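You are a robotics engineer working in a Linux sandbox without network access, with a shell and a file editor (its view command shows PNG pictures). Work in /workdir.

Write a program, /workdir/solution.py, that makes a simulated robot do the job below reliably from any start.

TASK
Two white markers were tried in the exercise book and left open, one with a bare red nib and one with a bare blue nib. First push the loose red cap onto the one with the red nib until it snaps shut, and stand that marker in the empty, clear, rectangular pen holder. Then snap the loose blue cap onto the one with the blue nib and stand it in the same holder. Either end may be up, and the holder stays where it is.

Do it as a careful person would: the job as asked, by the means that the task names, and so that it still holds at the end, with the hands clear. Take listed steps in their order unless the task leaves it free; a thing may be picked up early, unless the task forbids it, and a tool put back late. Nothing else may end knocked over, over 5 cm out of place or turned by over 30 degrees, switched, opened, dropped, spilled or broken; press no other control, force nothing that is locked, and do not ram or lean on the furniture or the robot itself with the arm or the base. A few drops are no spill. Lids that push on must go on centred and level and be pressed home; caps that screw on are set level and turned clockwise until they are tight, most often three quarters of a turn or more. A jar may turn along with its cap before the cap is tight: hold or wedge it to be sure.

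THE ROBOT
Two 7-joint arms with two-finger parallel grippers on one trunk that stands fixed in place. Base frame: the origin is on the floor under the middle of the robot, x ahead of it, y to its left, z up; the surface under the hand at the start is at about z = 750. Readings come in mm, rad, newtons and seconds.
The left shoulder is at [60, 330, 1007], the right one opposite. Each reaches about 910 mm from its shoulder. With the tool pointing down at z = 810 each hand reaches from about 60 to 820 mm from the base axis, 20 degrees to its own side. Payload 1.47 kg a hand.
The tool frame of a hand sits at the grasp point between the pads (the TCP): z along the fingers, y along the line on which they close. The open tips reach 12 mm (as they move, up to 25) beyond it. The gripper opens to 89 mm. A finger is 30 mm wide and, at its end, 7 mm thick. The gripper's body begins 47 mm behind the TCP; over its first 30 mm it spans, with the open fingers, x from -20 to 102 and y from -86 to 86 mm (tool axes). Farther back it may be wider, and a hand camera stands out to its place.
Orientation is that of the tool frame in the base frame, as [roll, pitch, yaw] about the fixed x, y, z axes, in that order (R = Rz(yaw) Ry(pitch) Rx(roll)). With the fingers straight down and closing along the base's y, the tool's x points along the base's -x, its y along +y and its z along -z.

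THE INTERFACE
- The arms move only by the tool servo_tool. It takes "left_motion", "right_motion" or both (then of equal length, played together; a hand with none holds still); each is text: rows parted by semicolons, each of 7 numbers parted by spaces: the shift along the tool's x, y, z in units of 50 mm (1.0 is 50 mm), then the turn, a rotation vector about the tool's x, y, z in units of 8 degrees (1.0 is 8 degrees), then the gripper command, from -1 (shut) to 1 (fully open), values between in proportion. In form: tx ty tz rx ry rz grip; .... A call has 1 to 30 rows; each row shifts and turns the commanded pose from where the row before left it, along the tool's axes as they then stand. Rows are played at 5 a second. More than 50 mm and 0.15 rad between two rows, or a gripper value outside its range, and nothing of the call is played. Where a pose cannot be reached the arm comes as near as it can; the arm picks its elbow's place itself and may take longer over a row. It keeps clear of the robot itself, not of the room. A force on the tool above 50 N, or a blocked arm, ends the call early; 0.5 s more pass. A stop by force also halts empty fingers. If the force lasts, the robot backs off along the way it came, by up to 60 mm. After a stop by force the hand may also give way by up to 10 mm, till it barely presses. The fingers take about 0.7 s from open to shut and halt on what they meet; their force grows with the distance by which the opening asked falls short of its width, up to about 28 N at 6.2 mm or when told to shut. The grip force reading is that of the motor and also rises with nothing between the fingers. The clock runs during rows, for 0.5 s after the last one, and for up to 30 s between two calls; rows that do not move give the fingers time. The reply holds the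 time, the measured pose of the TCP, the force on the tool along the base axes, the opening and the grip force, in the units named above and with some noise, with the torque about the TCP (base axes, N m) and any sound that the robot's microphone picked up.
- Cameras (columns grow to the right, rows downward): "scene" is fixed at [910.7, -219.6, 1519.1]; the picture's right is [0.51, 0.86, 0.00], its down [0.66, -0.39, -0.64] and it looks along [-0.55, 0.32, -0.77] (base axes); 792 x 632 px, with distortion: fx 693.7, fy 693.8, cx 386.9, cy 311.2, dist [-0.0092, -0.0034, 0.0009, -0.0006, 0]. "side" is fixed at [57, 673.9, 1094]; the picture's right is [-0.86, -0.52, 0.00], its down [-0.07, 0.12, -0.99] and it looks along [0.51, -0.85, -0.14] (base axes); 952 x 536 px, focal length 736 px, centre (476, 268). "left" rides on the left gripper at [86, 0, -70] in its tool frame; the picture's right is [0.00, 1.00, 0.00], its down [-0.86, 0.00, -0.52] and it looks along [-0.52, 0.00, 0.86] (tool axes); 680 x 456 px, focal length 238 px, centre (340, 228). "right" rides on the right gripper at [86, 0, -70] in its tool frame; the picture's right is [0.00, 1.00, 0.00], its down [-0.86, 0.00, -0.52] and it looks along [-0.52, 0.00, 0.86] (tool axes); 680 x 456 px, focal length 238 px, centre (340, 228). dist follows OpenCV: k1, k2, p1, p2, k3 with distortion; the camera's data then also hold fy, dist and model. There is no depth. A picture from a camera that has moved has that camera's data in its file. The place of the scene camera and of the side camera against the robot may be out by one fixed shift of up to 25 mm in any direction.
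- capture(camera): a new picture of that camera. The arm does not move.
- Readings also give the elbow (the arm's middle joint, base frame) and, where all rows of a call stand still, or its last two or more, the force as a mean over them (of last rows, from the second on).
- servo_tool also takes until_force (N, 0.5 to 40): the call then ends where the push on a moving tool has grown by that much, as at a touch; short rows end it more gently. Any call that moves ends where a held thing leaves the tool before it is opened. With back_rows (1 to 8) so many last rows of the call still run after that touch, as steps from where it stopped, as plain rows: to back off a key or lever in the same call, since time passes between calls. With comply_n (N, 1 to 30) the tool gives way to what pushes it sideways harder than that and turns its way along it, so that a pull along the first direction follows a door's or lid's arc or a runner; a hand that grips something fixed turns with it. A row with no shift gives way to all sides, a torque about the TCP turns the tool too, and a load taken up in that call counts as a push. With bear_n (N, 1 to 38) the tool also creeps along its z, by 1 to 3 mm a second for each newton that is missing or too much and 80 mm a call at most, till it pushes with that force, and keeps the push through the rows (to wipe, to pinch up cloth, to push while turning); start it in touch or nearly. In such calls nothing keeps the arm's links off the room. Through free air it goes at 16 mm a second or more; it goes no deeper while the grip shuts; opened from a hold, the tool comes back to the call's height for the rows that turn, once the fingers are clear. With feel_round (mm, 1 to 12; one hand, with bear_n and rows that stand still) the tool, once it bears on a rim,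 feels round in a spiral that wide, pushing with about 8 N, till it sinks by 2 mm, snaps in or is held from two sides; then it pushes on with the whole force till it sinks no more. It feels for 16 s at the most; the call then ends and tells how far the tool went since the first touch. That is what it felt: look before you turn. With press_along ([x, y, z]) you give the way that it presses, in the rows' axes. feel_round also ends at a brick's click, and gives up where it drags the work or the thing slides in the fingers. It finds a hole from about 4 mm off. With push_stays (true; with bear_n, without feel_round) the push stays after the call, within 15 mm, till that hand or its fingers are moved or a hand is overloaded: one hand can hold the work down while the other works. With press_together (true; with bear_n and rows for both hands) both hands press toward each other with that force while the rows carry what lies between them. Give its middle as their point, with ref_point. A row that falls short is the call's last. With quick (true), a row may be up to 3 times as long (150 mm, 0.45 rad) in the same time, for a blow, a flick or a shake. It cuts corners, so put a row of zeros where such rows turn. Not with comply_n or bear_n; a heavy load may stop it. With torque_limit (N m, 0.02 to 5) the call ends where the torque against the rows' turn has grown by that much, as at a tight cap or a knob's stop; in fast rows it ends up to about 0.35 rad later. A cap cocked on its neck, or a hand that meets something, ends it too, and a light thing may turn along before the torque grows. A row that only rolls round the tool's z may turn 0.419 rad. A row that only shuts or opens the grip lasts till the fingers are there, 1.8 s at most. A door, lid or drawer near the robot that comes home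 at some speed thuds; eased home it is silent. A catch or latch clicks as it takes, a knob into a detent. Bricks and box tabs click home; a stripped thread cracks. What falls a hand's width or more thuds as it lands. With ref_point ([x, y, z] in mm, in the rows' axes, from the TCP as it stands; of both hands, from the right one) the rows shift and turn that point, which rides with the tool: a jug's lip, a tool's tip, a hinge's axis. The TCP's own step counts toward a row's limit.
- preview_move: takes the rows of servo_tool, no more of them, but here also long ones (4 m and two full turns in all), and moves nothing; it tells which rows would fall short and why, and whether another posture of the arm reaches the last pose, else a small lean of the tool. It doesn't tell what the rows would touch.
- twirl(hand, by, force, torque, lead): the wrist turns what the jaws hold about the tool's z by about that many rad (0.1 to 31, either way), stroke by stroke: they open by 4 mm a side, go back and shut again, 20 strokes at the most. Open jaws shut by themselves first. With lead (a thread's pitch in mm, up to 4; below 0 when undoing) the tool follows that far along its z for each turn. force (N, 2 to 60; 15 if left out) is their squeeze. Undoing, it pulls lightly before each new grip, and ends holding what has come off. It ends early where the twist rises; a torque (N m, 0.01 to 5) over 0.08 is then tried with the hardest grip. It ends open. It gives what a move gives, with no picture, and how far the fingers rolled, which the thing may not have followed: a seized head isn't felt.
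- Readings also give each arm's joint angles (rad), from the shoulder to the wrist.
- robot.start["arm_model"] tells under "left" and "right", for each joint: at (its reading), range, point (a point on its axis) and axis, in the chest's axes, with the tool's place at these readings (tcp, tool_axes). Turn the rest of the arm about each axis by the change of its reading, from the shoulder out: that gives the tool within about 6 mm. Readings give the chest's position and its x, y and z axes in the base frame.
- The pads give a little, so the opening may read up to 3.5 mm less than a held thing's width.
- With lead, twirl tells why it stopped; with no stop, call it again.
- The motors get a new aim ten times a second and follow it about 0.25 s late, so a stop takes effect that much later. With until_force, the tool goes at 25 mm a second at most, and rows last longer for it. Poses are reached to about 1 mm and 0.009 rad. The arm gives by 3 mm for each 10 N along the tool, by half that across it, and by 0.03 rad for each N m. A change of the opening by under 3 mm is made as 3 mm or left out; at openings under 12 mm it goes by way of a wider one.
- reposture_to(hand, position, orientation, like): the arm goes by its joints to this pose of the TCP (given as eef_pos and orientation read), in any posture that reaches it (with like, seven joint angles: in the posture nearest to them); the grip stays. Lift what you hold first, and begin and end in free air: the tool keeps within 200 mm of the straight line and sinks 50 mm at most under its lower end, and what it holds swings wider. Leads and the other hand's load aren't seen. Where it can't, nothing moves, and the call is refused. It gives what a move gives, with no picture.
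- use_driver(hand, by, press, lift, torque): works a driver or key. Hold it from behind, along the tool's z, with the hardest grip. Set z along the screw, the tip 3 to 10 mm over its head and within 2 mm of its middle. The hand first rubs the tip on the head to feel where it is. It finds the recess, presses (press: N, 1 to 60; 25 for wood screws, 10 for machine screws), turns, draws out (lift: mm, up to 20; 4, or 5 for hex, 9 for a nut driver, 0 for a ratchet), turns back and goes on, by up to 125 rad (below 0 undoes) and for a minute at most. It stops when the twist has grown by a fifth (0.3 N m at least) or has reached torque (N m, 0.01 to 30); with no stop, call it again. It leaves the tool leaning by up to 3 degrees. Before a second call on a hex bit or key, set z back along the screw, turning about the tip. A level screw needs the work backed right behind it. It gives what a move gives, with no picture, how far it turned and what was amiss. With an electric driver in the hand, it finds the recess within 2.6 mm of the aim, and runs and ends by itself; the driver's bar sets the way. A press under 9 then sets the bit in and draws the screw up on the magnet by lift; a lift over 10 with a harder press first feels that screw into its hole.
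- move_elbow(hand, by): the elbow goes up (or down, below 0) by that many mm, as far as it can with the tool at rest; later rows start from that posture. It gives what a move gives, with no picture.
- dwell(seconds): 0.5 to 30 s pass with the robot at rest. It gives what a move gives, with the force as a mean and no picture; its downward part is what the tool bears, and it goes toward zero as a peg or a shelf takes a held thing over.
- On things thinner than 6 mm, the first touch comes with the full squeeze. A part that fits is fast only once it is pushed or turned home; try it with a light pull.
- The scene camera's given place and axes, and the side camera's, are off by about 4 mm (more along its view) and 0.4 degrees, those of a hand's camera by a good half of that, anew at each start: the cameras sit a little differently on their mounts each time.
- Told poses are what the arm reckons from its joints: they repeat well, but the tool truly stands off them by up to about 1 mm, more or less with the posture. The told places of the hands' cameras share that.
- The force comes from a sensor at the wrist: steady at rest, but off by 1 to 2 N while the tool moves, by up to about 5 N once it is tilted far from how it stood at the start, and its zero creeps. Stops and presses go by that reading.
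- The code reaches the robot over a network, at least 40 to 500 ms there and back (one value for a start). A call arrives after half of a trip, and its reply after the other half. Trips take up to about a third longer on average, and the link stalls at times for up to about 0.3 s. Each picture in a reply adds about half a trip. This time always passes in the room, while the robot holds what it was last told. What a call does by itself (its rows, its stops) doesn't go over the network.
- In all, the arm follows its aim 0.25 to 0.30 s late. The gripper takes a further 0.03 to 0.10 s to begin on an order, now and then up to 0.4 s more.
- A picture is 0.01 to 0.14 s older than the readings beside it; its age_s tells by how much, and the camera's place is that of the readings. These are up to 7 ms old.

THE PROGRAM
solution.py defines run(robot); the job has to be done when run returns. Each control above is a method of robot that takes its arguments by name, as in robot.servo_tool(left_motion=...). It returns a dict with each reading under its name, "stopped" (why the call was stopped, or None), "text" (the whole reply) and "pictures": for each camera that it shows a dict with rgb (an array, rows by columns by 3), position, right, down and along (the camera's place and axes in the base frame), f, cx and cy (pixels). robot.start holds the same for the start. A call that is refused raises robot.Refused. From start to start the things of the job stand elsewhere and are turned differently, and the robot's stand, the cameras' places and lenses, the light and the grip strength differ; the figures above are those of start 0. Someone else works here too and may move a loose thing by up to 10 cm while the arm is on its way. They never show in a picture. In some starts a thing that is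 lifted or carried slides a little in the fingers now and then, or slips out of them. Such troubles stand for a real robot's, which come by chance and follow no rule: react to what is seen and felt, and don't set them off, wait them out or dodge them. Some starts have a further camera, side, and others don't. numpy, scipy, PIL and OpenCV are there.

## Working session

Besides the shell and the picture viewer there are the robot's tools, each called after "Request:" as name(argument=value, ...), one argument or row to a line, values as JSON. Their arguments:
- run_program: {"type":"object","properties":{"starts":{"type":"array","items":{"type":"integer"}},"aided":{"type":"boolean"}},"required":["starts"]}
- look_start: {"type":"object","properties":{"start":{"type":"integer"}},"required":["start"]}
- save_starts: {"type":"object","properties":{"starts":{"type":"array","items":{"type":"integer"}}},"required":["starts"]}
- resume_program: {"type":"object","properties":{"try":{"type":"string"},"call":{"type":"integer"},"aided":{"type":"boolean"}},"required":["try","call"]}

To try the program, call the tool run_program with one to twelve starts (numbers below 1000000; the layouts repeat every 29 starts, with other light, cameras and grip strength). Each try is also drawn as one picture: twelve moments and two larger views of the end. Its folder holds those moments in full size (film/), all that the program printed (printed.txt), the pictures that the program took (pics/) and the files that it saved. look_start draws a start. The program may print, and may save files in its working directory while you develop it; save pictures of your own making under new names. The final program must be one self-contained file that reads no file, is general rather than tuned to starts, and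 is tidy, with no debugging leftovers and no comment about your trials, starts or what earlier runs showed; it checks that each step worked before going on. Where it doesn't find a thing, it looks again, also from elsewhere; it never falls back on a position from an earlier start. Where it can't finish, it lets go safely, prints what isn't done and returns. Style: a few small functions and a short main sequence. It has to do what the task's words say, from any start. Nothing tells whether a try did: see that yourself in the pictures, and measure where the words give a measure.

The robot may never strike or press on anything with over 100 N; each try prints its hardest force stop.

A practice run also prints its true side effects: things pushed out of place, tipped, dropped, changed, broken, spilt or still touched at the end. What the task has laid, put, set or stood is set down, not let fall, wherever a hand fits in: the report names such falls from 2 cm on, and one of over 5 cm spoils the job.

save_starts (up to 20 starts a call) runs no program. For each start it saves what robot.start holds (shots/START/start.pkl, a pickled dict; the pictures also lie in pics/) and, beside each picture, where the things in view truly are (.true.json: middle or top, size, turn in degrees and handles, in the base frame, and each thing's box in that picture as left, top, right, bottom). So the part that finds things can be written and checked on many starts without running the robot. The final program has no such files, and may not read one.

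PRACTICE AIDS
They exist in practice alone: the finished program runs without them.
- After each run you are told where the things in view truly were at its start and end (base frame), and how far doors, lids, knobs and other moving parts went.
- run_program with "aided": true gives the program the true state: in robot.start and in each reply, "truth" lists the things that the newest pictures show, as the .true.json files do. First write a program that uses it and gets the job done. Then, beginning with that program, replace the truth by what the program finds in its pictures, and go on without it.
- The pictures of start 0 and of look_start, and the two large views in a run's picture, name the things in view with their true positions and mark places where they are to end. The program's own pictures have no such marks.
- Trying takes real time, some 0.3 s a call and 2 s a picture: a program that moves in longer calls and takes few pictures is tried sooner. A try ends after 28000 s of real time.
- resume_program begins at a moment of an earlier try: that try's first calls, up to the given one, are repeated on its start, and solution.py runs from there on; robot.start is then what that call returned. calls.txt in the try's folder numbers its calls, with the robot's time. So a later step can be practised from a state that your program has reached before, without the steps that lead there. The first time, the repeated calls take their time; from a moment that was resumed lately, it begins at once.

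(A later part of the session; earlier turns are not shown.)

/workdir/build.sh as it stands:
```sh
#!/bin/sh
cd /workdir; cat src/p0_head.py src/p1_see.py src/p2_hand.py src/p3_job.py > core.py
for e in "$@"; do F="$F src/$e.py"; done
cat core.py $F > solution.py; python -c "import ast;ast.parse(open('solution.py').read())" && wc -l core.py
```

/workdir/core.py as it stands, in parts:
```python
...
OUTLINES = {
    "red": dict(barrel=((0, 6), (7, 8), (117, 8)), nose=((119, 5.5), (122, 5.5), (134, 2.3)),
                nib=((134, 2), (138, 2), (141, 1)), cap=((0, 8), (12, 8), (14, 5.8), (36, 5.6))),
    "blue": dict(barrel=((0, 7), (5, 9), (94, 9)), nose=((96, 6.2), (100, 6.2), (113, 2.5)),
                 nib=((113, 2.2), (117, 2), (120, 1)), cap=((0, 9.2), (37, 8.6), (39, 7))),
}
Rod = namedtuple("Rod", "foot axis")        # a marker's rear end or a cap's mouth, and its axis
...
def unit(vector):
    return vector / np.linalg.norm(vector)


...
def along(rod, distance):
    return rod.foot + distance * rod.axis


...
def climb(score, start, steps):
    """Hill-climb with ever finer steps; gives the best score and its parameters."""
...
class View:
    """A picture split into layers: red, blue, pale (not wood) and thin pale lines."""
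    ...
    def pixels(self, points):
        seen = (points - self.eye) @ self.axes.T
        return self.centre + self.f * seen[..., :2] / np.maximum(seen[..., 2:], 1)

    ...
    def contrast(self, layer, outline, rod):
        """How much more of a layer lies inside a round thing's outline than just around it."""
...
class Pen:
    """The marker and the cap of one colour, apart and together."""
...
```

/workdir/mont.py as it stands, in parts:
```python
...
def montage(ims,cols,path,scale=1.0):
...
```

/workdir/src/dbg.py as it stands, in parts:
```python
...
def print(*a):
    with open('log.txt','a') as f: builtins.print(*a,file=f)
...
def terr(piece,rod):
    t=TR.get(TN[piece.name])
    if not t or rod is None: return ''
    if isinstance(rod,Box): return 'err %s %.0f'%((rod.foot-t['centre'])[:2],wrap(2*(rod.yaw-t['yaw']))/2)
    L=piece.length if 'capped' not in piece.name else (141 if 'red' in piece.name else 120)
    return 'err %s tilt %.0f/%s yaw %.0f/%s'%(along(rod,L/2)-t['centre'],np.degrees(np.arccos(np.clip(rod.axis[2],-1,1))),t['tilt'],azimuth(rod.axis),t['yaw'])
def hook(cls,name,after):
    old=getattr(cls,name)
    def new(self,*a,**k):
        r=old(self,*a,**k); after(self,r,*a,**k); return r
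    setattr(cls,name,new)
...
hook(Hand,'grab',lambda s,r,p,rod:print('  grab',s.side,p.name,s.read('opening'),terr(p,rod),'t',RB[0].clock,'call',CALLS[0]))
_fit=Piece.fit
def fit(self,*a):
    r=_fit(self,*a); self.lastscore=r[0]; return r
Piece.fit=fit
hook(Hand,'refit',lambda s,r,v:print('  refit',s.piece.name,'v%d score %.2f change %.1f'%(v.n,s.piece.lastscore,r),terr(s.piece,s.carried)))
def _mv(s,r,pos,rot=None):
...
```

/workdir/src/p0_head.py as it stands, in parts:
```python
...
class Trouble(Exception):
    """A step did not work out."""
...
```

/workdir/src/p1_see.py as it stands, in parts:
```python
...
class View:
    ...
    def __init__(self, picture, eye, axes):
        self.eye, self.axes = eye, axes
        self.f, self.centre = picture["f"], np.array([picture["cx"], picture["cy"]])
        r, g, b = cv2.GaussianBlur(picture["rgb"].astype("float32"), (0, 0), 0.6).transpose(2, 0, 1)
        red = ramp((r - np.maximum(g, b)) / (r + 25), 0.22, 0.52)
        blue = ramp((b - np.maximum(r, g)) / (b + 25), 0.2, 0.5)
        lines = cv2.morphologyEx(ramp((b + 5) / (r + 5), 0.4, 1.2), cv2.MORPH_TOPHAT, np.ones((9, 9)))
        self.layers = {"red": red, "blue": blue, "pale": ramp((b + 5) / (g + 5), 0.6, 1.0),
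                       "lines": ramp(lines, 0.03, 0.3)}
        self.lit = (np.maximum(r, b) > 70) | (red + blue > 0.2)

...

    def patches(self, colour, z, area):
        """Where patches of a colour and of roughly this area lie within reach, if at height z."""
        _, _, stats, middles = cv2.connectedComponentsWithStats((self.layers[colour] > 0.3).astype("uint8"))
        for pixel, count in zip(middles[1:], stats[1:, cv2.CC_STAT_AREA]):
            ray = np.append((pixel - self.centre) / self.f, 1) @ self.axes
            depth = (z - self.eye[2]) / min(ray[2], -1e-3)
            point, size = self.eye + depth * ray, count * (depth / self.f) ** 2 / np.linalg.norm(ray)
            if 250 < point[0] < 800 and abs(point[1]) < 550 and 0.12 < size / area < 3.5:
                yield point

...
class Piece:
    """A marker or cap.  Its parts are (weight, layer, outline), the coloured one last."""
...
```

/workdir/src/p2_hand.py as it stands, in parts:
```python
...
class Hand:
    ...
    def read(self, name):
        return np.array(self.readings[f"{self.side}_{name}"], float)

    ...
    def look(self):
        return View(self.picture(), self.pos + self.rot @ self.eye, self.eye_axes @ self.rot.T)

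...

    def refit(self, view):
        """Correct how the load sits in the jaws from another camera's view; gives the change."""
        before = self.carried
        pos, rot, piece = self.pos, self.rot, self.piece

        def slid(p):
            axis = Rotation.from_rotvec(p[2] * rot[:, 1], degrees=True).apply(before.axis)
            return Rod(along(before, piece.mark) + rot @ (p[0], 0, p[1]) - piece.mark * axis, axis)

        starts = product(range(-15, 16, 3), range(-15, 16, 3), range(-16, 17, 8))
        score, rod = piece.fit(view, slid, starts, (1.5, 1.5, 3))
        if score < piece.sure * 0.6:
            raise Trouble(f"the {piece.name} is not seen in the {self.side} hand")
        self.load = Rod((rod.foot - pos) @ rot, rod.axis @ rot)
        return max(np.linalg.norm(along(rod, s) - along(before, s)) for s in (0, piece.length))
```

```bash
cd /workdir && cat src/p3_job.py
```

```text
# ---------------------------------------------------------------- the job

def grip_standing(cap, yaw, tilt):
    """The pose that takes a standing cap with the fingertips 14 mm above its mouth."""
    rot = posture(yaw, tilt, up=cap.axis)
    height = 14 + 11 * np.cos(np.radians(tilt)) + 15 * abs(np.sin(np.radians(tilt)))
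    return along(cap, height) - 14 * rot[:, 2], rot


def grips(piece, rod):
    """Ways to take a piece from the desk, as (cost, pos, rot)."""
    if rod.axis[2] > 0.5:
        for yaw, tilt in product(range(-180, 180, 15), (0, 15, -15, 30, -30)):
            yield abs(tilt) / 7 + abs(yaw) / 60, *grip_standing(rod, yaw, tilt)
        return
    tilts = (-30,) if piece.is_cap else (0, 8, 16)
    for (rank, spot), tilt, roll, skew in product(enumerate(piece.grips), tilts, (0, 7, -7), (0, 10, -10)):
        rot = posture(azimuth(rod.axis) + skew, tilt, roll)
        pos = along(rod, spot) - 18 * rot[:, 2]
        pos[2] = DESK + 1.5 - (HAND @ rot[2]).min()
        yield rank / 2 + abs(tilt) / 3 + abs(roll) / 2 + abs(skew) / 2, pos, rot


class Job:
    """What is known of the desk, and the steps of the work."""

    def __init__(self, robot):
        readings = dict(robot.start)
        self.hands = [Hand(robot, readings, side) for side in ("right", "left")]
        self.steady, self.capper = self.hands
        self.pens = [Pen(colour, **outlines) for colour, outlines in OUTLINES.items()]
        self.holder = Holder()
        self.bare = []          # places that are known to be on the desk
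        self.filled = []        # where caps stand out of the holder, from its foot

    def survey(self, robot):
        """Look over the desk with both hands, after gauging their cameras."""
        views = []
        for hand in self.hands:
            hand.park()
        for hand in self.hands:
            hand.hover(np.array([540, hand.sign * 100, DESK]))
            hand.eye = camera_place([robot.start["pictures"][hand.side], hand.picture()], hand.eye, hand.eye_axes)
            views.append(hand.look())
            hand.park()
        for thing in [self.holder] + [piece for pen in self.pens for piece in (pen.marker, pen.cap)]:
            score, place = best_of(guess for view in views for guess in thing.guesses(view))
            if score > 0.7 * thing.sure:
                thing.place = place
                self.bare += [at_height(place.foot, DESK)] * (thing is not self.holder)

    def find(self, thing):
        """Look where a thing was last, then all over the desk, until it is seen from close by."""
        spots = [np.array([x, y, DESK]) for x in (520, 400, 650) for y in (0, 200, -200)]
        for spot in ([self.middle(thing, thing.place)] if thing.place else []) + spots:
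            for _ in range(2):
                score, place = best_of(thing.guesses(self.look_at(spot)))
                if score < 0.6 * thing.sure:
                    break
                looked_at, spot = spot, self.middle(thing, place)
                if score > thing.sure and np.linalg.norm(spot - looked_at) < 70:
                    thing.place = place
                    return place
        raise Trouble(f"the {thing.name} is not found")

    @staticmethod
    def middle(thing, place):
        return at_height(along(place, thing.length / 2) if isinstance(place, Rod) else place.foot, DESK)

    def look_at(self, spot):
        """A view from above by the handier hand; the other keeps out of its way."""
        hand, other = sorted(self.hands, key=lambda h: h.distance(spot) + 300 * bool(h.piece))
        self.clear_away(other)
        hand.hover(spot)
        return hand.look()

    @staticmethod
    def clear_away(hand):
        if hand.sign * hand.pos[1] < 320 or hand.pos[2] < SAFE:
            hand.park()

    def room(self, points, but):
        """The least distance from these points to the holder and to the pieces."""
        box = self.holder.place
        local = np.abs((points - box.foot) @ np.column_stack([heading(box.yaw), heading(box.yaw + 90)]))
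        outside = np.column_stack([local - HOLDER_HALF, points[:, 2] - HOLDER_RIM])
        room = np.linalg.norm(np.maximum(outside, 0), axis=1).min()
        rods = [(piece.place, piece.length) for pen in self.pens for piece in (pen.marker, pen.cap, pen.whole)
                if piece.place and piece is not but]
        rods += [(Rod(box.foot + top - 40 * UP, UP), 60) for top in self.filled]
        for rod, length in rods:
            nearest = along(rod, np.clip((points - rod.foot) @ rod.axis, 0, length)[:, None])
            room = min(room, np.linalg.norm(points - nearest, axis=1).min() - 9)
        return room

    def choose(self, hand, options, wanted, but=None):
        """Of (cost, pos, rot) options, the cheapest reachable pose with about `wanted` mm of room."""
        rated = []
        for cost, pos, rot in options:
            twist = wrap(azimuth(rot[:, 1]) + 90 - hand.bearing(pos))
            if abs(twist) < 171 and hand.within_reach(hand.raised(pos, rot), rot):
                room = self.room(hand.points(pos, rot), but)
                if room > wanted / 8:
                    rated.append((cost - min(room, wanted), pos, rot))
        for _, pos, rot in sorted(rated, key=lambda option: option[0])[:20]:
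            if hand.gets_to(hand.raised(pos, rot), rot):
                return pos, rot
        raise Trouble(f"the {hand.side} hand has no room")

    def pick(self, hand, piece):
        """Take a piece from where it was found, after a last look from just above it."""
        rod = piece.place
        self.clear_away(next(other for other in self.hands if other is not hand))
        pos, rot = self.choose(hand, grips(piece, rod), 14, piece)
        hand.jaws(GAP)
        hand.travel(pos + 35 * UP, rot)
        score, seen = best_of(guess for guess in piece.guesses(hand.look()) if guess[1].axis @ rod.axis > 0.98)
        if score < 0.6 * piece.sure or np.linalg.norm(seen.foot - rod.foot) > 12:
            raise Trouble(f"the {piece.name} is no longer where it was")
        shift = along(seen, piece.grips[0]) - along(rod, piece.grips[0])
        hand.approach(pos + shift + 30 * UP)
        hand.approach(pos + shift, rot)
        hand.grab(piece, seen)
        self.bare.append(at_height(seen.foot, DESK))

    def stand_up(self, hand):
        """Stand the hand's load on a free spot of the desk that the other hand reaches too."""
        spots = [a + (b - a) * t for a, b in combinations(self.bare[:6], 2) for t in np.linspace(0, 1, 9)]
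        centre = np.mean(self.bare, 0)
        options = [(np.linalg.norm(spot - centre) / 20 + abs(turn - 60) / 5,
                    *hand.pose_for(Rod(spot + 2 * UP, UP), hand.bearing(spot) - hand.sign * turn))
                   for spot, turn in product(spots or self.bare, (48, 60, 72, 84))
                   if self.capper.distance(spot) < 620]
        pos, rot = self.choose(hand, options, 50)
        hand.travel(pos + 18 * UP, rot)
        if not hand.feel(pos - 18 * UP, step=1.5, force=4):
            raise Trouble(f"the {hand.piece.name} did not touch the desk")
        return at_height(hand.carried.foot, DESK)

    def fetch_marker(self, pen):
        """Share out the work between the hands and pick the marker up."""
        piece, goal = (pen.whole, self.holder) if pen.snapped else (pen.marker, pen.cap)
        spot = self.middle(piece, self.find(piece))
        if goal.place and not self.capper.piece:
            self.steady, self.capper = min((self.hands, self.hands[::-1]), key=lambda pair: max(
                pair[0].distance(spot), pair[1].distance(goal.place.foot) - 120 * pen.snapped))
        self.pick(self.steady, piece)

    def fetch_cap(self, cap):
        """Pick the cap up, after standing it on its mouth if it lies on its side."""
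        if self.find(cap).axis[2] < 0.5:
            self.pick(self.capper, cap)
            cap.place = Rod(self.stand_up(self.capper), UP)
            self.capper.release()
            if self.find(cap).axis[2] < 0.5:
                raise Trouble(f"the {cap.name} fell over")
        self.pick(self.capper, cap)

    def put_cap_on(self, pen, yaw):
        """Line the cap up with the nib, slide it on and press it home."""
        steady, capper = self.steady, self.capper
        for _ in range(3):
            marker = steady.carried
            beside = along(marker, pen.marker.length + 22) - 15 * heading(yaw)
            capper.travel(*capper.pose_for(Rod(beside, marker.axis), yaw))
            if max(steady.refit(capper.look()), capper.refit(steady.look())) < 4:
                break
        marker = steady.carried
        capper.move(*capper.pose_for(Rod(along(marker, pen.marker.length + 8), marker.axis), yaw))
        capper.heard = ""
        capper.feel(*capper.pose_for(Rod(along(marker, pen.seat - 8), marker.axis), yaw), step=1.5, force=5)
        if (capper.carried.foot - marker.foot) @ marker.axis > pen.seat + 9:
            raise Trouble(f"the {pen.cap.name} does not slide over the nib")
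        pen.snapped = capper.press(-marker.axis, 8)
        mouth = capper.carried.foot
        capper.release()
        capper.move(capper.pos + 42 * marker.axis)
        if not pen.snapped:
            top = mouth + pen.cap.length * marker.axis
            capper.move(top + 40 * marker.axis, posture(yaw, up=marker.axis))
            capper.jaws(0)
            capper.feel(top + 15 * marker.axis, step=1.5, force=5)
            pen.snapped = capper.press(-marker.axis, 34)
            capper.move(top + 42 * marker.axis)
        if pen.snapped:
            steady.piece = pen.whole

    def hand_over(self, pen, yaw):
        """Take the standing marker by its cap; a cap that has not snapped is taken off again."""
        steady, capper = self.steady, self.capper
        marker = steady.carried
        cap = Rod(along(marker, pen.seat), marker.axis)
        tilt = np.clip((capper.distance(self.holder.place.foot) - 500) / 5, 15, 45)
        pos, rot = grip_standing(cap, yaw, tilt)
        capper.jaws(GAP)
        capper.travel(pos + 40 * marker.axis, rot)
        capper.approach(pos)
        if not pen.snapped:
            capper.grab(pen.cap, cap)
            capper.approach(pos + 40 * marker.axis)
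            raise Trouble(f"the {pen.cap.name} did not snap shut")
        capper.grab(pen.whole, marker)
        steady.release()
        steady.move(steady.pos - 60 * steady.rot[:, 2])

    def slot(self):
        """Where in the holder the next marker stands, and how it leans into its corner."""
        box = self.holder.place
        away = -self.filled[0] if self.filled else box.foot - self.capper.shoulder
        end, side = (np.copysign(1, away @ heading(a)) * heading(a) for a in (box.yaw, box.yaw + 90))
        return box.foot + 20 * end, unit(99 * UP + 10 * end + 14 * side)

    def stand_in_holder(self, pen):
        """Lower the marker to the holder's floor, lean it into a corner and let go."""
        capper, watcher = self.capper, self.steady
        foot, _ = self.slot()
        over = Rod(at_height(foot, SAFE), UP)
        _, rot = self.choose(capper, [(abs(turn) / 10, *capper.pose_for(over, capper.bearing(foot) + turn))
                                      for turn in range(-60, 61, 15)], 8)
        self.clear_away(watcher)
        capper.travel(*capper.pose_for(over, azimuth(rot[:, 1]) + 90))
        yaw = watcher.bearing(foot) - watcher.sign * 50
        watcher.jaws(89)
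        watcher.travel(at_height(foot - 160 * heading(yaw), SAFE + 60), posture(yaw, 70))
        views = capper.look(), watcher.look()
        capper.refit(views[1])
        score, box = best_of(guess for view in views for guess in self.holder.guesses(view))
        if score < 0.7 * self.holder.sure or np.linalg.norm(box.foot - self.holder.place.foot) > 25:
            raise Trouble("the holder is no longer where it was")
        self.holder.place = box
        (foot, lean), yaw = self.slot(), capper.yaw
        capper.move(*capper.pose_for(Rod(at_height(foot, SAFE), UP), yaw))
        capper.approach(*capper.pose_for(Rod(foot + 35 * UP, UP), yaw))
        if not capper.feel(*capper.pose_for(Rod(foot - 6 * UP, UP), yaw), step=1.5, force=3):
            raise Trouble(f"the {pen.whole.name} did not reach the holder's floor")
        capper.feel(*capper.pose_for(Rod(capper.carried.foot + 2 * UP, lean), yaw), step=2, force=4)
        capper.release()
        capper.move(capper.pos + 50 * lean)
        pen.whole.place = Rod(foot, UP)

    def in_holder(self, pen):
        """Where this pen's cap is seen standing out of the holder, from its foot; None if it is not."""
        foot = self.find(self.holder).foot
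        view = self.look_at(foot)
        tops = [top - foot for top in view.patches(pen.cap.colour, DESK + pen.whole.mark, pen.cap.area)]
        return next((top for top in tops if np.linalg.norm(top[:2]) < 70), None)

    def attempt(self, pen):
        """Carry the work on one pen on from wherever it stands."""
        self.find(self.holder)
        if self.capper.piece is not pen.whole:
            if not self.steady.piece:
                self.fetch_marker(pen)
            if not pen.snapped and not self.capper.piece:
                self.fetch_cap(pen.cap)
            self.clear_away(self.capper)
            self.steady.check_load()
            self.stand_up(self.steady)
            yaw = self.steady.yaw + self.steady.sign * 120
            if not pen.snapped:
                self.put_cap_on(pen, yaw)
            self.hand_over(pen, yaw)
        self.stand_in_holder(pen)

    def withdraw(self):
        for hand in (self.capper, self.steady):
            for _ in range(2):
                try:
                    hand.check_load()
                    self.clear_away(hand)
                except Trouble as trouble:
                    print(trouble)

    def finish(self, pen):
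        """Cap one marker and stand it in the holder; gives True once it is seen there."""
        for _ in range(7):
            try:
                top = self.in_holder(pen) if pen.snapped and not any(h.piece for h in self.hands) else None
                if top is not None:
                    pen.whole.place = None
                    self.filled.append(top)
                    return True
                self.attempt(pen)
            except Trouble as trouble:
                print(trouble)
            self.withdraw()
        return False

    def let_go(self):
        """Set whatever is still held down where it was taken, and get the hands clear."""
        for hand in self.hands:
            try:
                if hand.piece:
                    pos, rot = hand.taken_at
                    hand.travel(pos + 20 * UP, rot)
                    hand.feel(pos - 2 * UP, step=2, force=4)
                    hand.release()
                self.clear_away(hand)
            except Trouble as trouble:
                print(trouble)


def run(robot):
    job = Job(robot)
    job.survey(robot)
    for number, pen in enumerate(job.pens):
        if not job.finish(pen):
            for rest in job.pens[number:]:
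                print(f"Not done: the {rest.marker.name} is not capped and standing in the holder.")
            break
    job.let_go()
```

```bash
cd /workdir && ls runs/012_start0 | head -80 && cat m1.py mont.py
```

```text
calls.txt
film
film.png
log.txt
pics
printed.txt
solution.py
v01_r_survey.pkl
v02_l_survey.pkl
v03_l_look_at.pkl
v04_r_look_at.pkl
v05_r_pick.pkl
v06_l_look_at.pkl
v07_l_pick.pkl
v08_l_put_cap_on.pkl
v09_r_put_cap_on.pkl
v10_l_put_cap_on.pkl
v11_r_put_cap_on.pkl
v12_l_put_cap_on.pkl
v13_r_put_cap_on.pkl
v14_l_stand_in_holder.pkl
v15_r_stand_in_holder.pkl
v16_l_look_at.pkl
v17_l_look_at.pkl
v18_l_look_at.pkl
v19_r_look_at.pkl
v20_r_pick.pkl
v21_l_look_at.pkl
v22_l_pick.pkl
v23_l_put_cap_on.pkl
v24_r_put_cap_on.pkl
v25_l_put_cap_on.pkl
v26_r_put_cap_on.pkl
v27_l_put_cap_on.pkl
v28_r_put_cap_on.pkl
v29_l_look_at.pkl
v30_l_put_cap_on.pkl
v31_r_put_cap_on.pkl
v32_l_put_cap_on.pkl
v33_r_put_cap_on.pkl
v34_l_put_cap_on.pkl
v35_r_put_cap_on.pkl
v36_l_stand_in_holder.pkl
v37_r_stand_in_holder.pkl
v38_l_look_at.pkl
v39_l_look_at.pkl
import pickle,sys
from mont import *
d=sys.argv[1]; names=sys.argv[3:]
montage([pickle.load(open(f'{d}/{n}.pkl','rb'))['pic']['rgb'] for n in names],int(sys.argv[2]),'v/a.png')
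import numpy as np,cv2
def montage(ims,cols,path,scale=1.0):
    h=max(i.shape[0] for i in ims);w=max(i.shape[1] for i in ims)
    rows=(len(ims)+cols-1)//cols
    M=np.zeros((rows*h,cols*w,3),np.uint8)
    for k,i in enumerate(ims):
        M[(k//cols)*h:(k//cols)*h+i.shape[0],(k%cols)*w:(k%cols)*w+i.shape[1]]=i
    if scale!=1: M=cv2.resize(M,None,fx=scale,fy=scale,interpolation=cv2.INTER_AREA if scale<1 else cv2.INTER_CUBIC)
    cv2.imwrite(path,M[:,:,::-1])
```

```bash
cd /workdir && python m1.py runs/012_start0 2 v23_l_put_cap_on v24_r_put_cap_on v25_l_put_cap_on v26_r_put_cap_on v27_l_put_cap_on v28_r_put_cap_on
```

```text
(no output)
```

View /workdir/v/a.png

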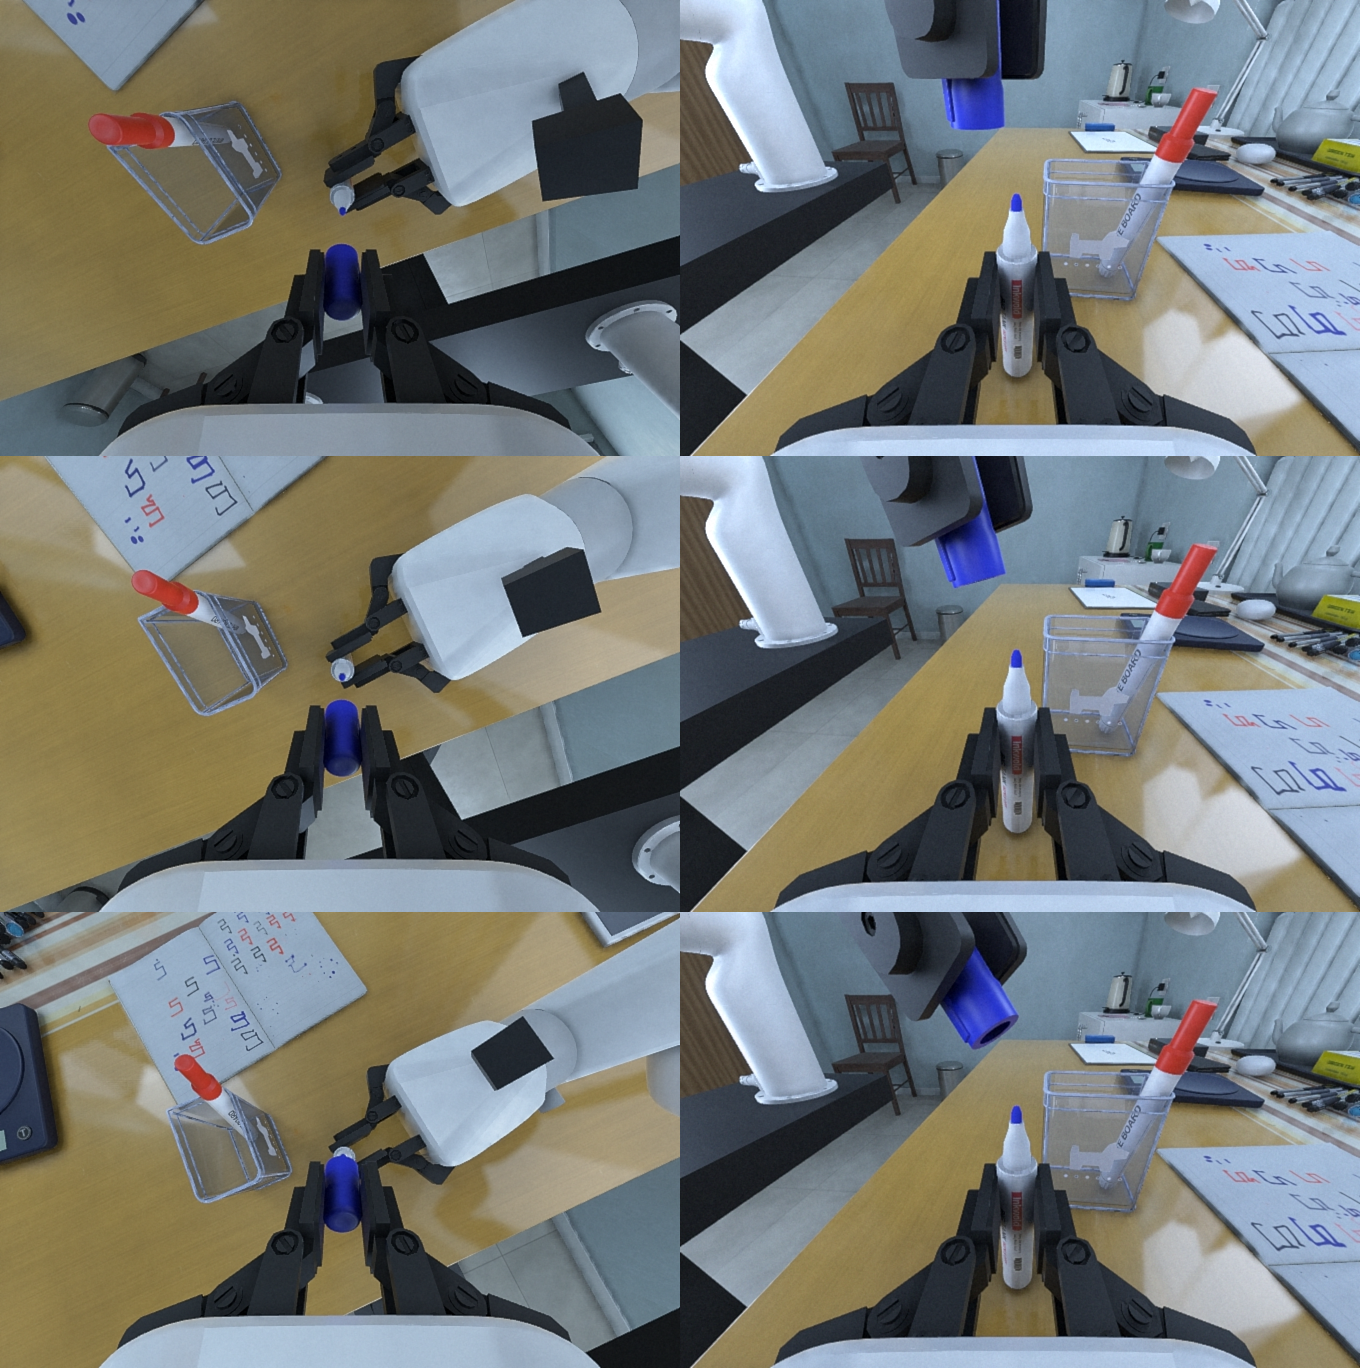

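```bash
cd /workdir && cat > rf.py <<'E'
import sys,glob,pickle,importlib
import numpy as np,cv2
import core as C
from core import *
from mont import montage
np.set_printoptions(precision=1,suppress=True,linewidth=200)
TN={'red marker':'red whiteboard marker','blue marker':'blue big-tank marker','red cap':'red whiteboard marker cap','blue cap':'blue big-tank marker cap','capped red marker':'red whiteboard marker','capped blue marker':'blue big-tank marker'}
P={p.name:p for c,o in OUTLINES.items() for pen in [Pen(c,**o)] for p in (pen.marker,pen.cap,pen.whole)}
def hide(view,pos,rot,w):
    side=np.sign((view.eye-pos)@rot[:,1])
    if abs((view.eye-pos)@rot[:,1])<20: return
    pts=np.array(list(product((-16,16),(side*(w-1),side*(w+8)),(-40,25))))
    m=view.lit.astype('uint8'); cv2.fillConvexPoly(m,cv2.convexHull(view.pixels(pos+pts@rot.T).astype('int32')),0); view.lit=m>0
def draw(im,view,piece,rod,col):
    for _,_,o in piece.parts:
        across=unit(np.cross(rod.axis,[.6,.4,1])); t=np.linspace(0,2*np.pi,16,endpoint=False)[:,None]
        c=np.cos(t)*across+np.sin(t)*np.cross(rod.axis,across)
        r=view.pixels(np.array([along(rod,s)+q*c for s,q in o])); m=np.zeros(im.shape[:2],'uint8')
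        for a,b in zip(r,r[1:]): cv2.fillConvexPoly(m,cv2.convexHull((np.vstack([a,b])*2+.5).astype('int32')),255)
        cs,_=cv2.findContours(m,cv2.RETR_LIST,cv2.CHAIN_APPROX_NONE); cv2.drawContours(im,cs,-1,col,1)
def refit(piece,pos,rot,load,views,floor=0.15,pen=0.004):
    before=Rod(pos+rot@load[0],rot@load[1])
    def slid(p):
        axis = Rotation.from_rotvec(p[2] * rot[:, 1], degrees=True).apply(before.axis)
        return Rod(along(before, piece.mark) + rot @ (p[0], 0, p[1]) - piece.mark * axis, axis)
    def score(p):
        r=slid(p)
        return np.mean([w*len(piece.parts)*np.sqrt(max(v.contrast(l,o,r),0)+.05) for v in views for w,l,o in piece.parts])**2-pen*np.linalg.norm(np.divide(p,(1,1,2)))
    starts = product(range(-15, 16, 3), range(-15, 16, 3), range(-16, 17, 8))
    s,p=climb(score,max(starts,key=score),(1.5,1.5,3))
    return s,p,slid(p),before
if __name__=='__main__':
    ims=[]
    for d in sys.argv[1:]:
        fs=sorted(glob.glob(d+'/v*_put_cap_on.pkl')+glob.glob(d+'/v*_stand_in_holder.pkl'))
        for a,b in zip(fs[::2],fs[1::2]):
            D=[pickle.load(open(f,'rb')) for f in (a,b)]
            views=[View(x['pic'],x['eye'],x['axes']) for x in D]
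            hs=[h for h in D[0]['hands'] if h[2]]
            for v in views:
                for pos,rot,name,load in hs: hide(v,pos,rot,P[name].radius)
            I=[cv2.resize(np.where(v.lit[...,None],x['pic']['rgb'],x['pic']['rgb']//2+np.uint8([60,0,60])),None,fx=2,fy=2) for x,v in zip(D,views)]
            for pos,rot,name,load in hs:
                pc=P[name]; s,p,rod,before=refit(pc,pos,rot,load,views); t=D[1]['T'][TN[name]]
                L=pc.length if 'capped' not in name else (141 if 'red' in name else 120)
                print(a[-26:],name,'%.2f'%s,p,'err',along(rod,L/2)-t['centre'],'was',along(before,L/2)-t['centre'],'tilt %.0f/%s'%(np.degrees(np.arccos(min(1,rod.axis[2]))),t['tilt']),[['%.2f'%v.contrast(l,o,rod) for w,l,o in pc.parts] for v in views])
                for im,v in zip(I,views): draw(im,v,pc,rod,(0,255,0))
            ims+=[i[0:800,480:880] for i in I]
    montage(ims[:16],8,'v/a.png',0.6)
E
python rf.py runs/012_start0
```

```text
tart0/v08_l_put_cap_on.pkl red marker 0.67 [-0.4  0.   0. ] err [-0.2  0.4  1. ] was [-0.2  0.4  1.4] tilt 0/0 [['0.78', '0.50', '0.45'], ['0.65', '0.57', '0.65']]
tart0/v08_l_put_cap_on.pkl red cap 0.74 [ 0.   0.2 -1.9] err [ 1.9 -1.4 -0.3] was [ 1.9 -1.4 -0.1] tilt 2/0 [['0.66'], ['0.73']]
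tart0/v10_l_put_cap_on.pkl red marker 0.63 [ 0.6  0.4 -0.8] err [-0.2  0.9  0.6] was [-0.2  1.4  0.1] tilt 1/0 [['0.84', '0.35', '0.27'], ['0.63', '0.56', '0.66']]
tart0/v10_l_put_cap_on.pkl red cap 0.73 [-2.6  0.  13. ] err [ 1.8 -1.4  0.3] was [ 4.1 -2.5  1.1] tilt 12/17 [['0.68'], ['0.73']]
tart0/v12_l_put_cap_on.pkl red marker 0.66 [-1.5  0.2 -1.5] err [-0.1  0.6  0.6] was [-0.2  2.2  2.2] tilt 1/0 [['0.77', '0.50', '0.48'], ['0.63', '0.55', '0.66']]
tart0/v12_l_put_cap_on.pkl red cap 0.76 [ 0.   1.5 -0.8] err [ 0.6 -0.5 -0.9] was [ 0.6 -0.6  0.6] tilt 2/2 [['0.68'], ['0.76']]
/v14_l_stand_in_holder.pkl capped red marker 0.59 [0.  2.2 0. ] err [-0.4  0.5 -2.3] was [-0.9  0.8 -0.2] tilt 0/0 [['0.32', '0.57'], ['0.58', '0.75']]
tart0/v23_l_put_cap_on.pkl blue marker 0.70 [-0.2  0.   0. ] err [-0.2 -0.3  1.3] was [-0.2 -0.3  1.5] tilt 0/0 [['0.74', '0.44', '0.60'], ['0.68', '0.59', '0.80']]
tart0/v23_l_put_cap_on.pkl blue cap 0.76 [ 0.   0.4 -0.8] err [ 1.4 -0.8 -0.9] was [ 1.4 -0.8 -0.5] tilt 1/0 [['0.74'], ['0.69']]
tart0/v25_l_put_cap_on.pkl blue marker 0.70 [-0.4  0.8 -1.5] err [-0.2  0.1  1.1] was [-0.3  0.8  1.5] tilt 0/0 [['0.84', '0.35', '0.58'], ['0.69', '0.59', '0.81']]
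tart0/v25_l_put_cap_on.pkl blue cap 0.73 [ 0.  -0.4  0.4] err [ 5.1 -2.3  0.7] was [ 5.2 -2.4  0.4] tilt 1/15 [['0.69'], ['0.67']]
tart0/v27_l_put_cap_on.pkl blue marker 0.52 [-0.6 -0.4 -5. ] err [ 0.  -3.   1.9] was [-0.4  2.3  2.5] tilt 2/0 [['0.40', '0.14', '0.49'], ['0.67', '0.60', '0.75']]
tart0/v27_l_put_cap_on.pkl blue cap 0.69 [ 0.   1.5 -9.9] err [ 7.2 -3.4  1.4] was [ 6.4 -3.1  2.6] tilt 12/37 [['0.61'], ['0.72']]
tart0/v30_l_put_cap_on.pkl blue marker 0.38 [-13.7  -1.9   3. ] err [-1.5 22.9 -2.4] was [-1.8 26.8  9.5] tilt 3/22 [['0.18', '0.11', '0.53'], ['0.51', '0.62', '0.89']]
tart0/v30_l_put_cap_on.pkl blue cap 0.69 [ 3.   0.4 -6.9] err [ 7.3 -3.9  3. ] was [ 5.  -2.9  1.3] tilt 6/41 [['0.63'], ['0.69']]
tart0/v32_l_put_cap_on.pkl blue marker 0.43 [-23.4  -2.8 -14.1] err [-1.7 16.4  6.1] was [-3.8 41.4 29.6] tilt 4/22 [['0.62', '0.33', '-0.09'], ['0.58', '0.61', '0.72']]
tart0/v32_l_put_cap_on.pkl blue cap 0.82 [ 1.9 -0.2  7.1] err [ 0.9 -0.6 -0.5] was [-0.8  0.2 -0.6] tilt 16/16 [['0.72'], ['0.85']]
tart0/v34_l_put_cap_on.pkl blue marker 0.67 [  0.    1.9 -11.1] err [-0.5  0.8  0.2] was [-1.2  9.5 -2.2] tilt 22/22 [['0.69', '0.44', '0.57'], ['0.73', '0.59', '0.81']]
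tart0/v34_l_put_cap_on.pkl blue cap 0.83 [ 0.2 -0.4  5.8] err [ 2.2 -1.1  0.8] was [ 2.1 -1.1  0.4] tilt 15/17 [['0.79'], ['0.79']]
/v36_l_stand_in_holder.pkl capped blue marker 0.72 [0.8 3.  5. ] err [ 0.7  0.4 -1.1] was [-4.8  3.1  1.4] tilt 5/5 [['0.43', '0.84'], ['0.69', '0.82']]
```

View /workdir/v/a.png

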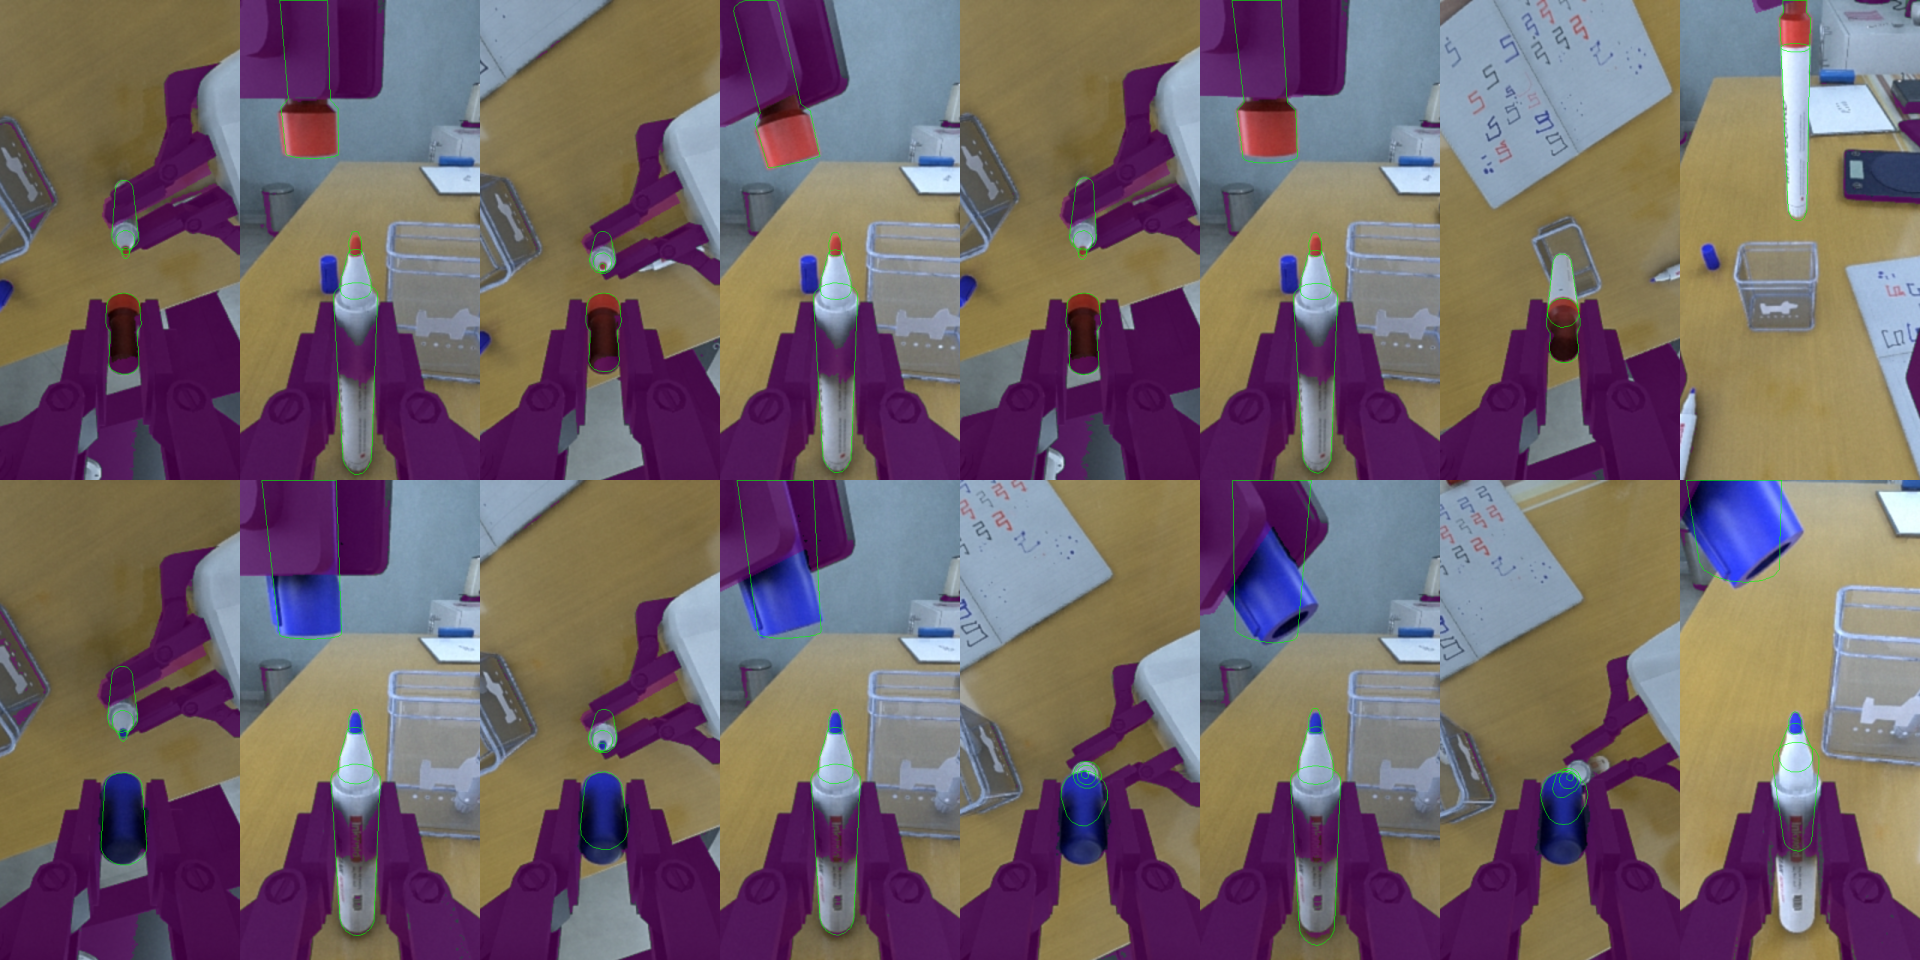

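```bash
cd /workdir && sed -i 's/return np.mean(\[w\*len(piece.parts)\*np.sqrt(max(v.contrast(l,o,r),0)+.05) for v in views for w,l,o in piece.parts\])\*\*2-pen/return sum(w*v.contrast(l,o,r) for v in views for w,l,o in piece.parts)\/2-pen/; s/pen=0.004/pen=float(__import__("os").environ.get("PEN",0.002))/' rf.py && for p in 0.002 0.0005; do echo $p; PEN=$p python rf.py runs/012_start0 | cut -c7-140; done
```

```text
0.002
v08_l_put_cap_on.pkl red marker 0.63 [-0.4  0.   0. ] err [-0.2  0.4  1. ] was [-0.2  0.4  1.4] tilt 0/0 [['0.78', '0.50', '0.45'], ['
v08_l_put_cap_on.pkl red cap 0.69 [ 0.   0.4 -3. ] err [ 1.9 -1.4 -0.5] was [ 1.9 -1.4 -0.1] tilt 3/0 [['0.66'], ['0.73']]
v10_l_put_cap_on.pkl red marker 0.59 [ 0.8  0.4 -1.5] err [-0.1  0.   0.8] was [-0.2  1.4  0.1] tilt 0/0 [['0.85', '0.32', '0.27'], ['
v10_l_put_cap_on.pkl red cap 0.69 [-3.   0.  14.1] err [ 1.5 -1.2  0.2] was [ 4.1 -2.5  1.1] tilt 13/17 [['0.68'], ['0.74']]
v12_l_put_cap_on.pkl red marker 0.62 [-1.5  0.2 -1.5] err [-0.1  0.6  0.6] was [-0.2  2.2  2.2] tilt 1/0 [['0.77', '0.50', '0.48'], ['
v12_l_put_cap_on.pkl red cap 0.72 [ 0.4  1.1 -2.2] err [ 0.9 -0.7 -0.6] was [ 0.6 -0.6  0.6] tilt 4/2 [['0.68'], ['0.76']]
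_stand_in_holder.pkl capped red marker 0.55 [0.  2.2 0. ] err [-0.4  0.5 -2.3] was [-0.9  0.8 -0.2] tilt 0/0 [['0.32', '0.57'], ['0.58
v23_l_put_cap_on.pkl blue marker 0.65 [-0.6  0.4  0. ] err [-0.2  0.1  0.9] was [-0.2 -0.3  1.5] tilt 0/0 [['0.75', '0.44', '0.60'], [
v23_l_put_cap_on.pkl blue cap 0.72 [ 0.   0.6 -0.8] err [ 1.4 -0.8 -1.1] was [ 1.4 -0.8 -0.5] tilt 1/0 [['0.74'], ['0.69']]
v25_l_put_cap_on.pkl blue marker 0.66 [-0.6  0.6 -1.5] err [-0.2 -0.1  0.9] was [-0.3  0.8  1.5] tilt 0/0 [['0.85', '0.31', '0.61'], [
v25_l_put_cap_on.pkl blue cap 0.75 [-3.  -1.5 13. ] err [ 2.2 -1.   1. ] was [ 5.2 -2.4  0.4] tilt 12/15 [['0.76'], ['0.78']]
v27_l_put_cap_on.pkl blue marker 0.50 [-0.9 -0.4 -3.5] err [-0.1 -1.5  1.5] was [-0.4  2.3  2.5] tilt 1/0 [['0.39', '0.08', '0.50'], [
v27_l_put_cap_on.pkl blue cap 0.66 [  0.2   1.1 -10.6] err [ 7.1 -3.4  1.8] was [ 6.4 -3.1  2.6] tilt 13/37 [['0.61'], ['0.73']]
v30_l_put_cap_on.pkl blue marker 0.43 [ -9.  -10.3 -17.9] err [ 0.8 -3.3  7.9] was [-1.8 26.8  9.5] tilt 18/22 [['0.45', '0.18', '-0.0
v30_l_put_cap_on.pkl blue cap 0.65 [ 2.6  0.  -8.8] err [ 6.8 -3.7  3.1] was [ 5.  -2.9  1.3] tilt 8/41 [['0.63'], ['0.70']]
v32_l_put_cap_on.pkl blue marker 0.50 [-27.2   5.2 -17.1] err [-1.9 19.5 -0.5] was [-3.8 41.4 29.6] tilt 1/22 [['0.51', '0.58', '0.33'
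v32_l_put_cap_on.pkl blue cap 0.78 [ 1.9 -0.2  7.1] err [ 0.9 -0.6 -0.5] was [-0.8  0.2 -0.6] tilt 16/16 [['0.72'], ['0.85']]
v34_l_put_cap_on.pkl blue marker 0.63 [ -0.4   2.2 -11.9] err [-0.4  0.3  0. ] was [-1.2  9.5 -2.2] tilt 23/22 [['0.69', '0.44', '0.56
v34_l_put_cap_on.pkl blue cap 0.78 [ 0.  -0.2  6.1] err [ 2.1 -1.   0.5] was [ 2.1 -1.1  0.4] tilt 15/17 [['0.80'], ['0.78']]
_stand_in_holder.pkl capped blue marker 0.69 [0.6 3.  5. ] err [ 0.6  0.5 -1.1] was [-4.8  3.1  1.4] tilt 5/5 [['0.42', '0.83'], ['0.7
0.0005
v08_l_put_cap_on.pkl red marker 0.63 [-0.4  0.   0. ] err [-0.2  0.4  1. ] was [-0.2  0.4  1.4] tilt 0/0 [['0.78', '0.50', '0.45'], ['
v08_l_put_cap_on.pkl red cap 0.70 [ 0.   0.6 -4.1] err [ 1.9 -1.4 -0.7] was [ 1.9 -1.4 -0.1] tilt 4/0 [['0.66'], ['0.74']]
v10_l_put_cap_on.pkl red marker 0.60 [ 0.8  0.4 -1.5] err [-0.1  0.   0.8] was [-0.2  1.4  0.1] tilt 0/0 [['0.85', '0.32', '0.27'], ['
v10_l_put_cap_on.pkl red cap 0.70 [-3.   0.  14.1] err [ 1.5 -1.2  0.2] was [ 4.1 -2.5  1.1] tilt 13/17 [['0.68'], ['0.74']]
v12_l_put_cap_on.pkl red marker 0.62 [-1.5  0.2 -1.5] err [-0.1  0.6  0.6] was [-0.2  2.2  2.2] tilt 1/0 [['0.77', '0.50', '0.48'], ['
v12_l_put_cap_on.pkl red cap 0.72 [ 1.5  0.2 -5.4] err [ 2.  -1.2  0.3] was [ 0.6 -0.6  0.6] tilt 6/2 [['0.68'], ['0.77']]
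_stand_in_holder.pkl capped red marker 0.55 [0.  2.2 0. ] err [-0.4  0.5 -2.3] was [-0.9  0.8 -0.2] tilt 0/0 [['0.32', '0.57'], ['0.58
v23_l_put_cap_on.pkl blue marker 0.65 [-0.6  0.4  0. ] err [-0.2  0.1  0.9] was [-0.2 -0.3  1.5] tilt 0/0 [['0.75', '0.44', '0.60'], [
v23_l_put_cap_on.pkl blue cap 0.72 [ 0.   0.6 -0.8] err [ 1.4 -0.8 -1.1] was [ 1.4 -0.8 -0.5] tilt 1/0 [['0.74'], ['0.69']]
v25_l_put_cap_on.pkl blue marker 0.66 [-0.6  0.6 -1.5] err [-0.2 -0.1  0.9] was [-0.3  0.8  1.5] tilt 0/0 [['0.85', '0.31', '0.61'], [
v25_l_put_cap_on.pkl blue cap 0.77 [-3.  -1.5 13. ] err [ 2.2 -1.   1. ] was [ 5.2 -2.4  0.4] tilt 12/15 [['0.76'], ['0.78']]
v27_l_put_cap_on.pkl blue marker 0.50 [-0.9 -0.4 -3.5] err [-0.1 -1.5  1.5] was [-0.4  2.3  2.5] tilt 1/0 [['0.39', '0.08', '0.50'], [
v27_l_put_cap_on.pkl blue cap 0.67 [  0.    1.3 -11.4] err [ 7.1 -3.4  1.5] was [ 6.4 -3.1  2.6] tilt 14/37 [['0.61'], ['0.73']]
v30_l_put_cap_on.pkl blue marker 0.46 [ -9.  -10.3 -17.9] err [ 0.8 -3.3  7.9] was [-1.8 26.8  9.5] tilt 18/22 [['0.45', '0.18', '-0.0
v30_l_put_cap_on.pkl blue cap 0.66 [ 2.6 -0.2 -9.5] err [ 6.7 -3.7  3.2] was [ 5.  -2.9  1.3] tilt 9/41 [['0.63'], ['0.71']]
v32_l_put_cap_on.pkl blue marker 0.54 [-27.4   6.4 -17.9] err [-1.9 19.7 -1.1] was [-3.8 41.4 29.6] tilt 1/22 [['0.49', '0.56', '0.45'
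v32_l_put_cap_on.pkl blue cap 0.79 [ 2.2 -0.4  6. ] err [ 1.2 -0.9 -0.4] was [-0.8  0.2 -0.6] tilt 16/16 [['0.73'], ['0.85']]
v34_l_put_cap_on.pkl blue marker 0.64 [  0.    2.2 -12.2] err [-0.4  0.1  0.5] was [-1.2  9.5 -2.2] tilt 23/22 [['0.69', '0.44', '0.52
v34_l_put_cap_on.pkl blue cap 0.79 [ 0.  -0.2  6.1] err [ 2.1 -1.   0.5] was [ 2.1 -1.1  0.4] tilt 15/17 [['0.80'], ['0.78']]
_stand_in_holder.pkl capped blue marker 0.70 [0.4 3.8 5. ] err [ 0.6  0.5 -1.9] was [-4.8  3.1  1.4] tilt 5/5 [['0.43', '0.86'], ['0.7
```

```bash
cd /workdir && python - <<'E'
import re
p=open('src/p1_see.py').read()
p=p.replace('''    def patches(self, colour, z, area):''','''    def hide(self, corners):
        """Disregard what lies behind a convex body."""
        cv2.fillConvexPoly(self.lit, cv2.convexHull(self.pixels(corners).astype("int32")), 0)

    def patches(self, colour, z, area):''')
p=p.replace('''self.lit = (np.maximum(r, b) > 70) | (red + blue > 0.2)''','''self.lit = np.uint8((np.maximum(r, b) > 70) | (red + blue > 0.2))''')
open('src/p1_see.py','w').write(p)
p=open('src/p2_hand.py').read()
i=p.index('    def refit(self, view):')
p=p[:i]+'''    def refit(self, views):
        """Correct how the load sits in the jaws from both cameras' views; gives the change."""
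        before, pos, rot, piece = self.carried, self.pos, self.rot, self.piece
        for view in views:
            near = np.copysign([piece.radius - 1, piece.radius + 8], (view.eye - pos) @ rot[:, 1])
            view.hide(pos + np.array(list(product((-16, 16), near, (-40, 25)))) @ rot.T)

        def slid(p):
            axis = Rotation.from_rotvec(2 * p[2] * rot[:, 1], degrees=True).apply(before.axis)
            return Rod(along(before, piece.mark) + rot @ (p[0], 0, p[1]) - piece.mark * axis, axis)

        def score(p):
            rod = slid(p)
            seen = sum(weight * view.contrast(layer, outline, rod)
                       for view in views for weight, layer, outline in piece.parts)
            return seen / len(views) - 0.002 * np.linalg.norm(p)

        shifts = range(-15, 16, 3)
        best, slide = climb(score, max(product(shifts, shifts, range(-15, 16, 5)), key=score), (1.5, 1.5, 1.5))
        if best < 0.35:
            raise Trouble(f"the {piece.name} is not seen in the {self.side} hand")
        rod = slid(slide)
        self.load = Rod((rod.foot - pos) @ rot, rod.axis @ rot)
        return np.linalg.norm(slide)


'''
open('src/p2_hand.py','w').write(p)
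p=open('src/p3_job.py').read()
p=p.replace('''            if max(steady.refit(capper.look()), capper.refit(steady.look())) < 4:''','''            views = capper.look(), steady.look()
            if max(steady.refit(views), capper.refit(views)) < 5:''')
p=p.replace("capper.refit(views[1])","capper.refit(views)")
open('src/p3_job.py','w').write(p)
p=open('src/dbg.py').read()
p=p.replace('''_fit=Piece.fit
def fit(self,*a):
    r=_fit(self,*a); self.lastscore=r[0]; return r
Piece.fit=fit
hook(Hand,'refit',lambda s,r,v:print('  refit',s.piece.name,'v%d score %.2f change %.1f'%(v.n,s.piece.lastscore,r),terr(s.piece,s.carried)))''','''_climb=climb; LC=[None]
def climb(*a):
    LC[0]=_climb(*a); return LC[0]
hook(Hand,'refit',lambda s,r,v:print('  refit',s.piece.name,'v%d score %.2f'%(v[0].n,LC[0][0]),LC[0][1],terr(s.piece,s.carried)))''')
open('src/dbg.py','w').write(p)
E
./build.sh dbg
```

```text
765 core.py
```

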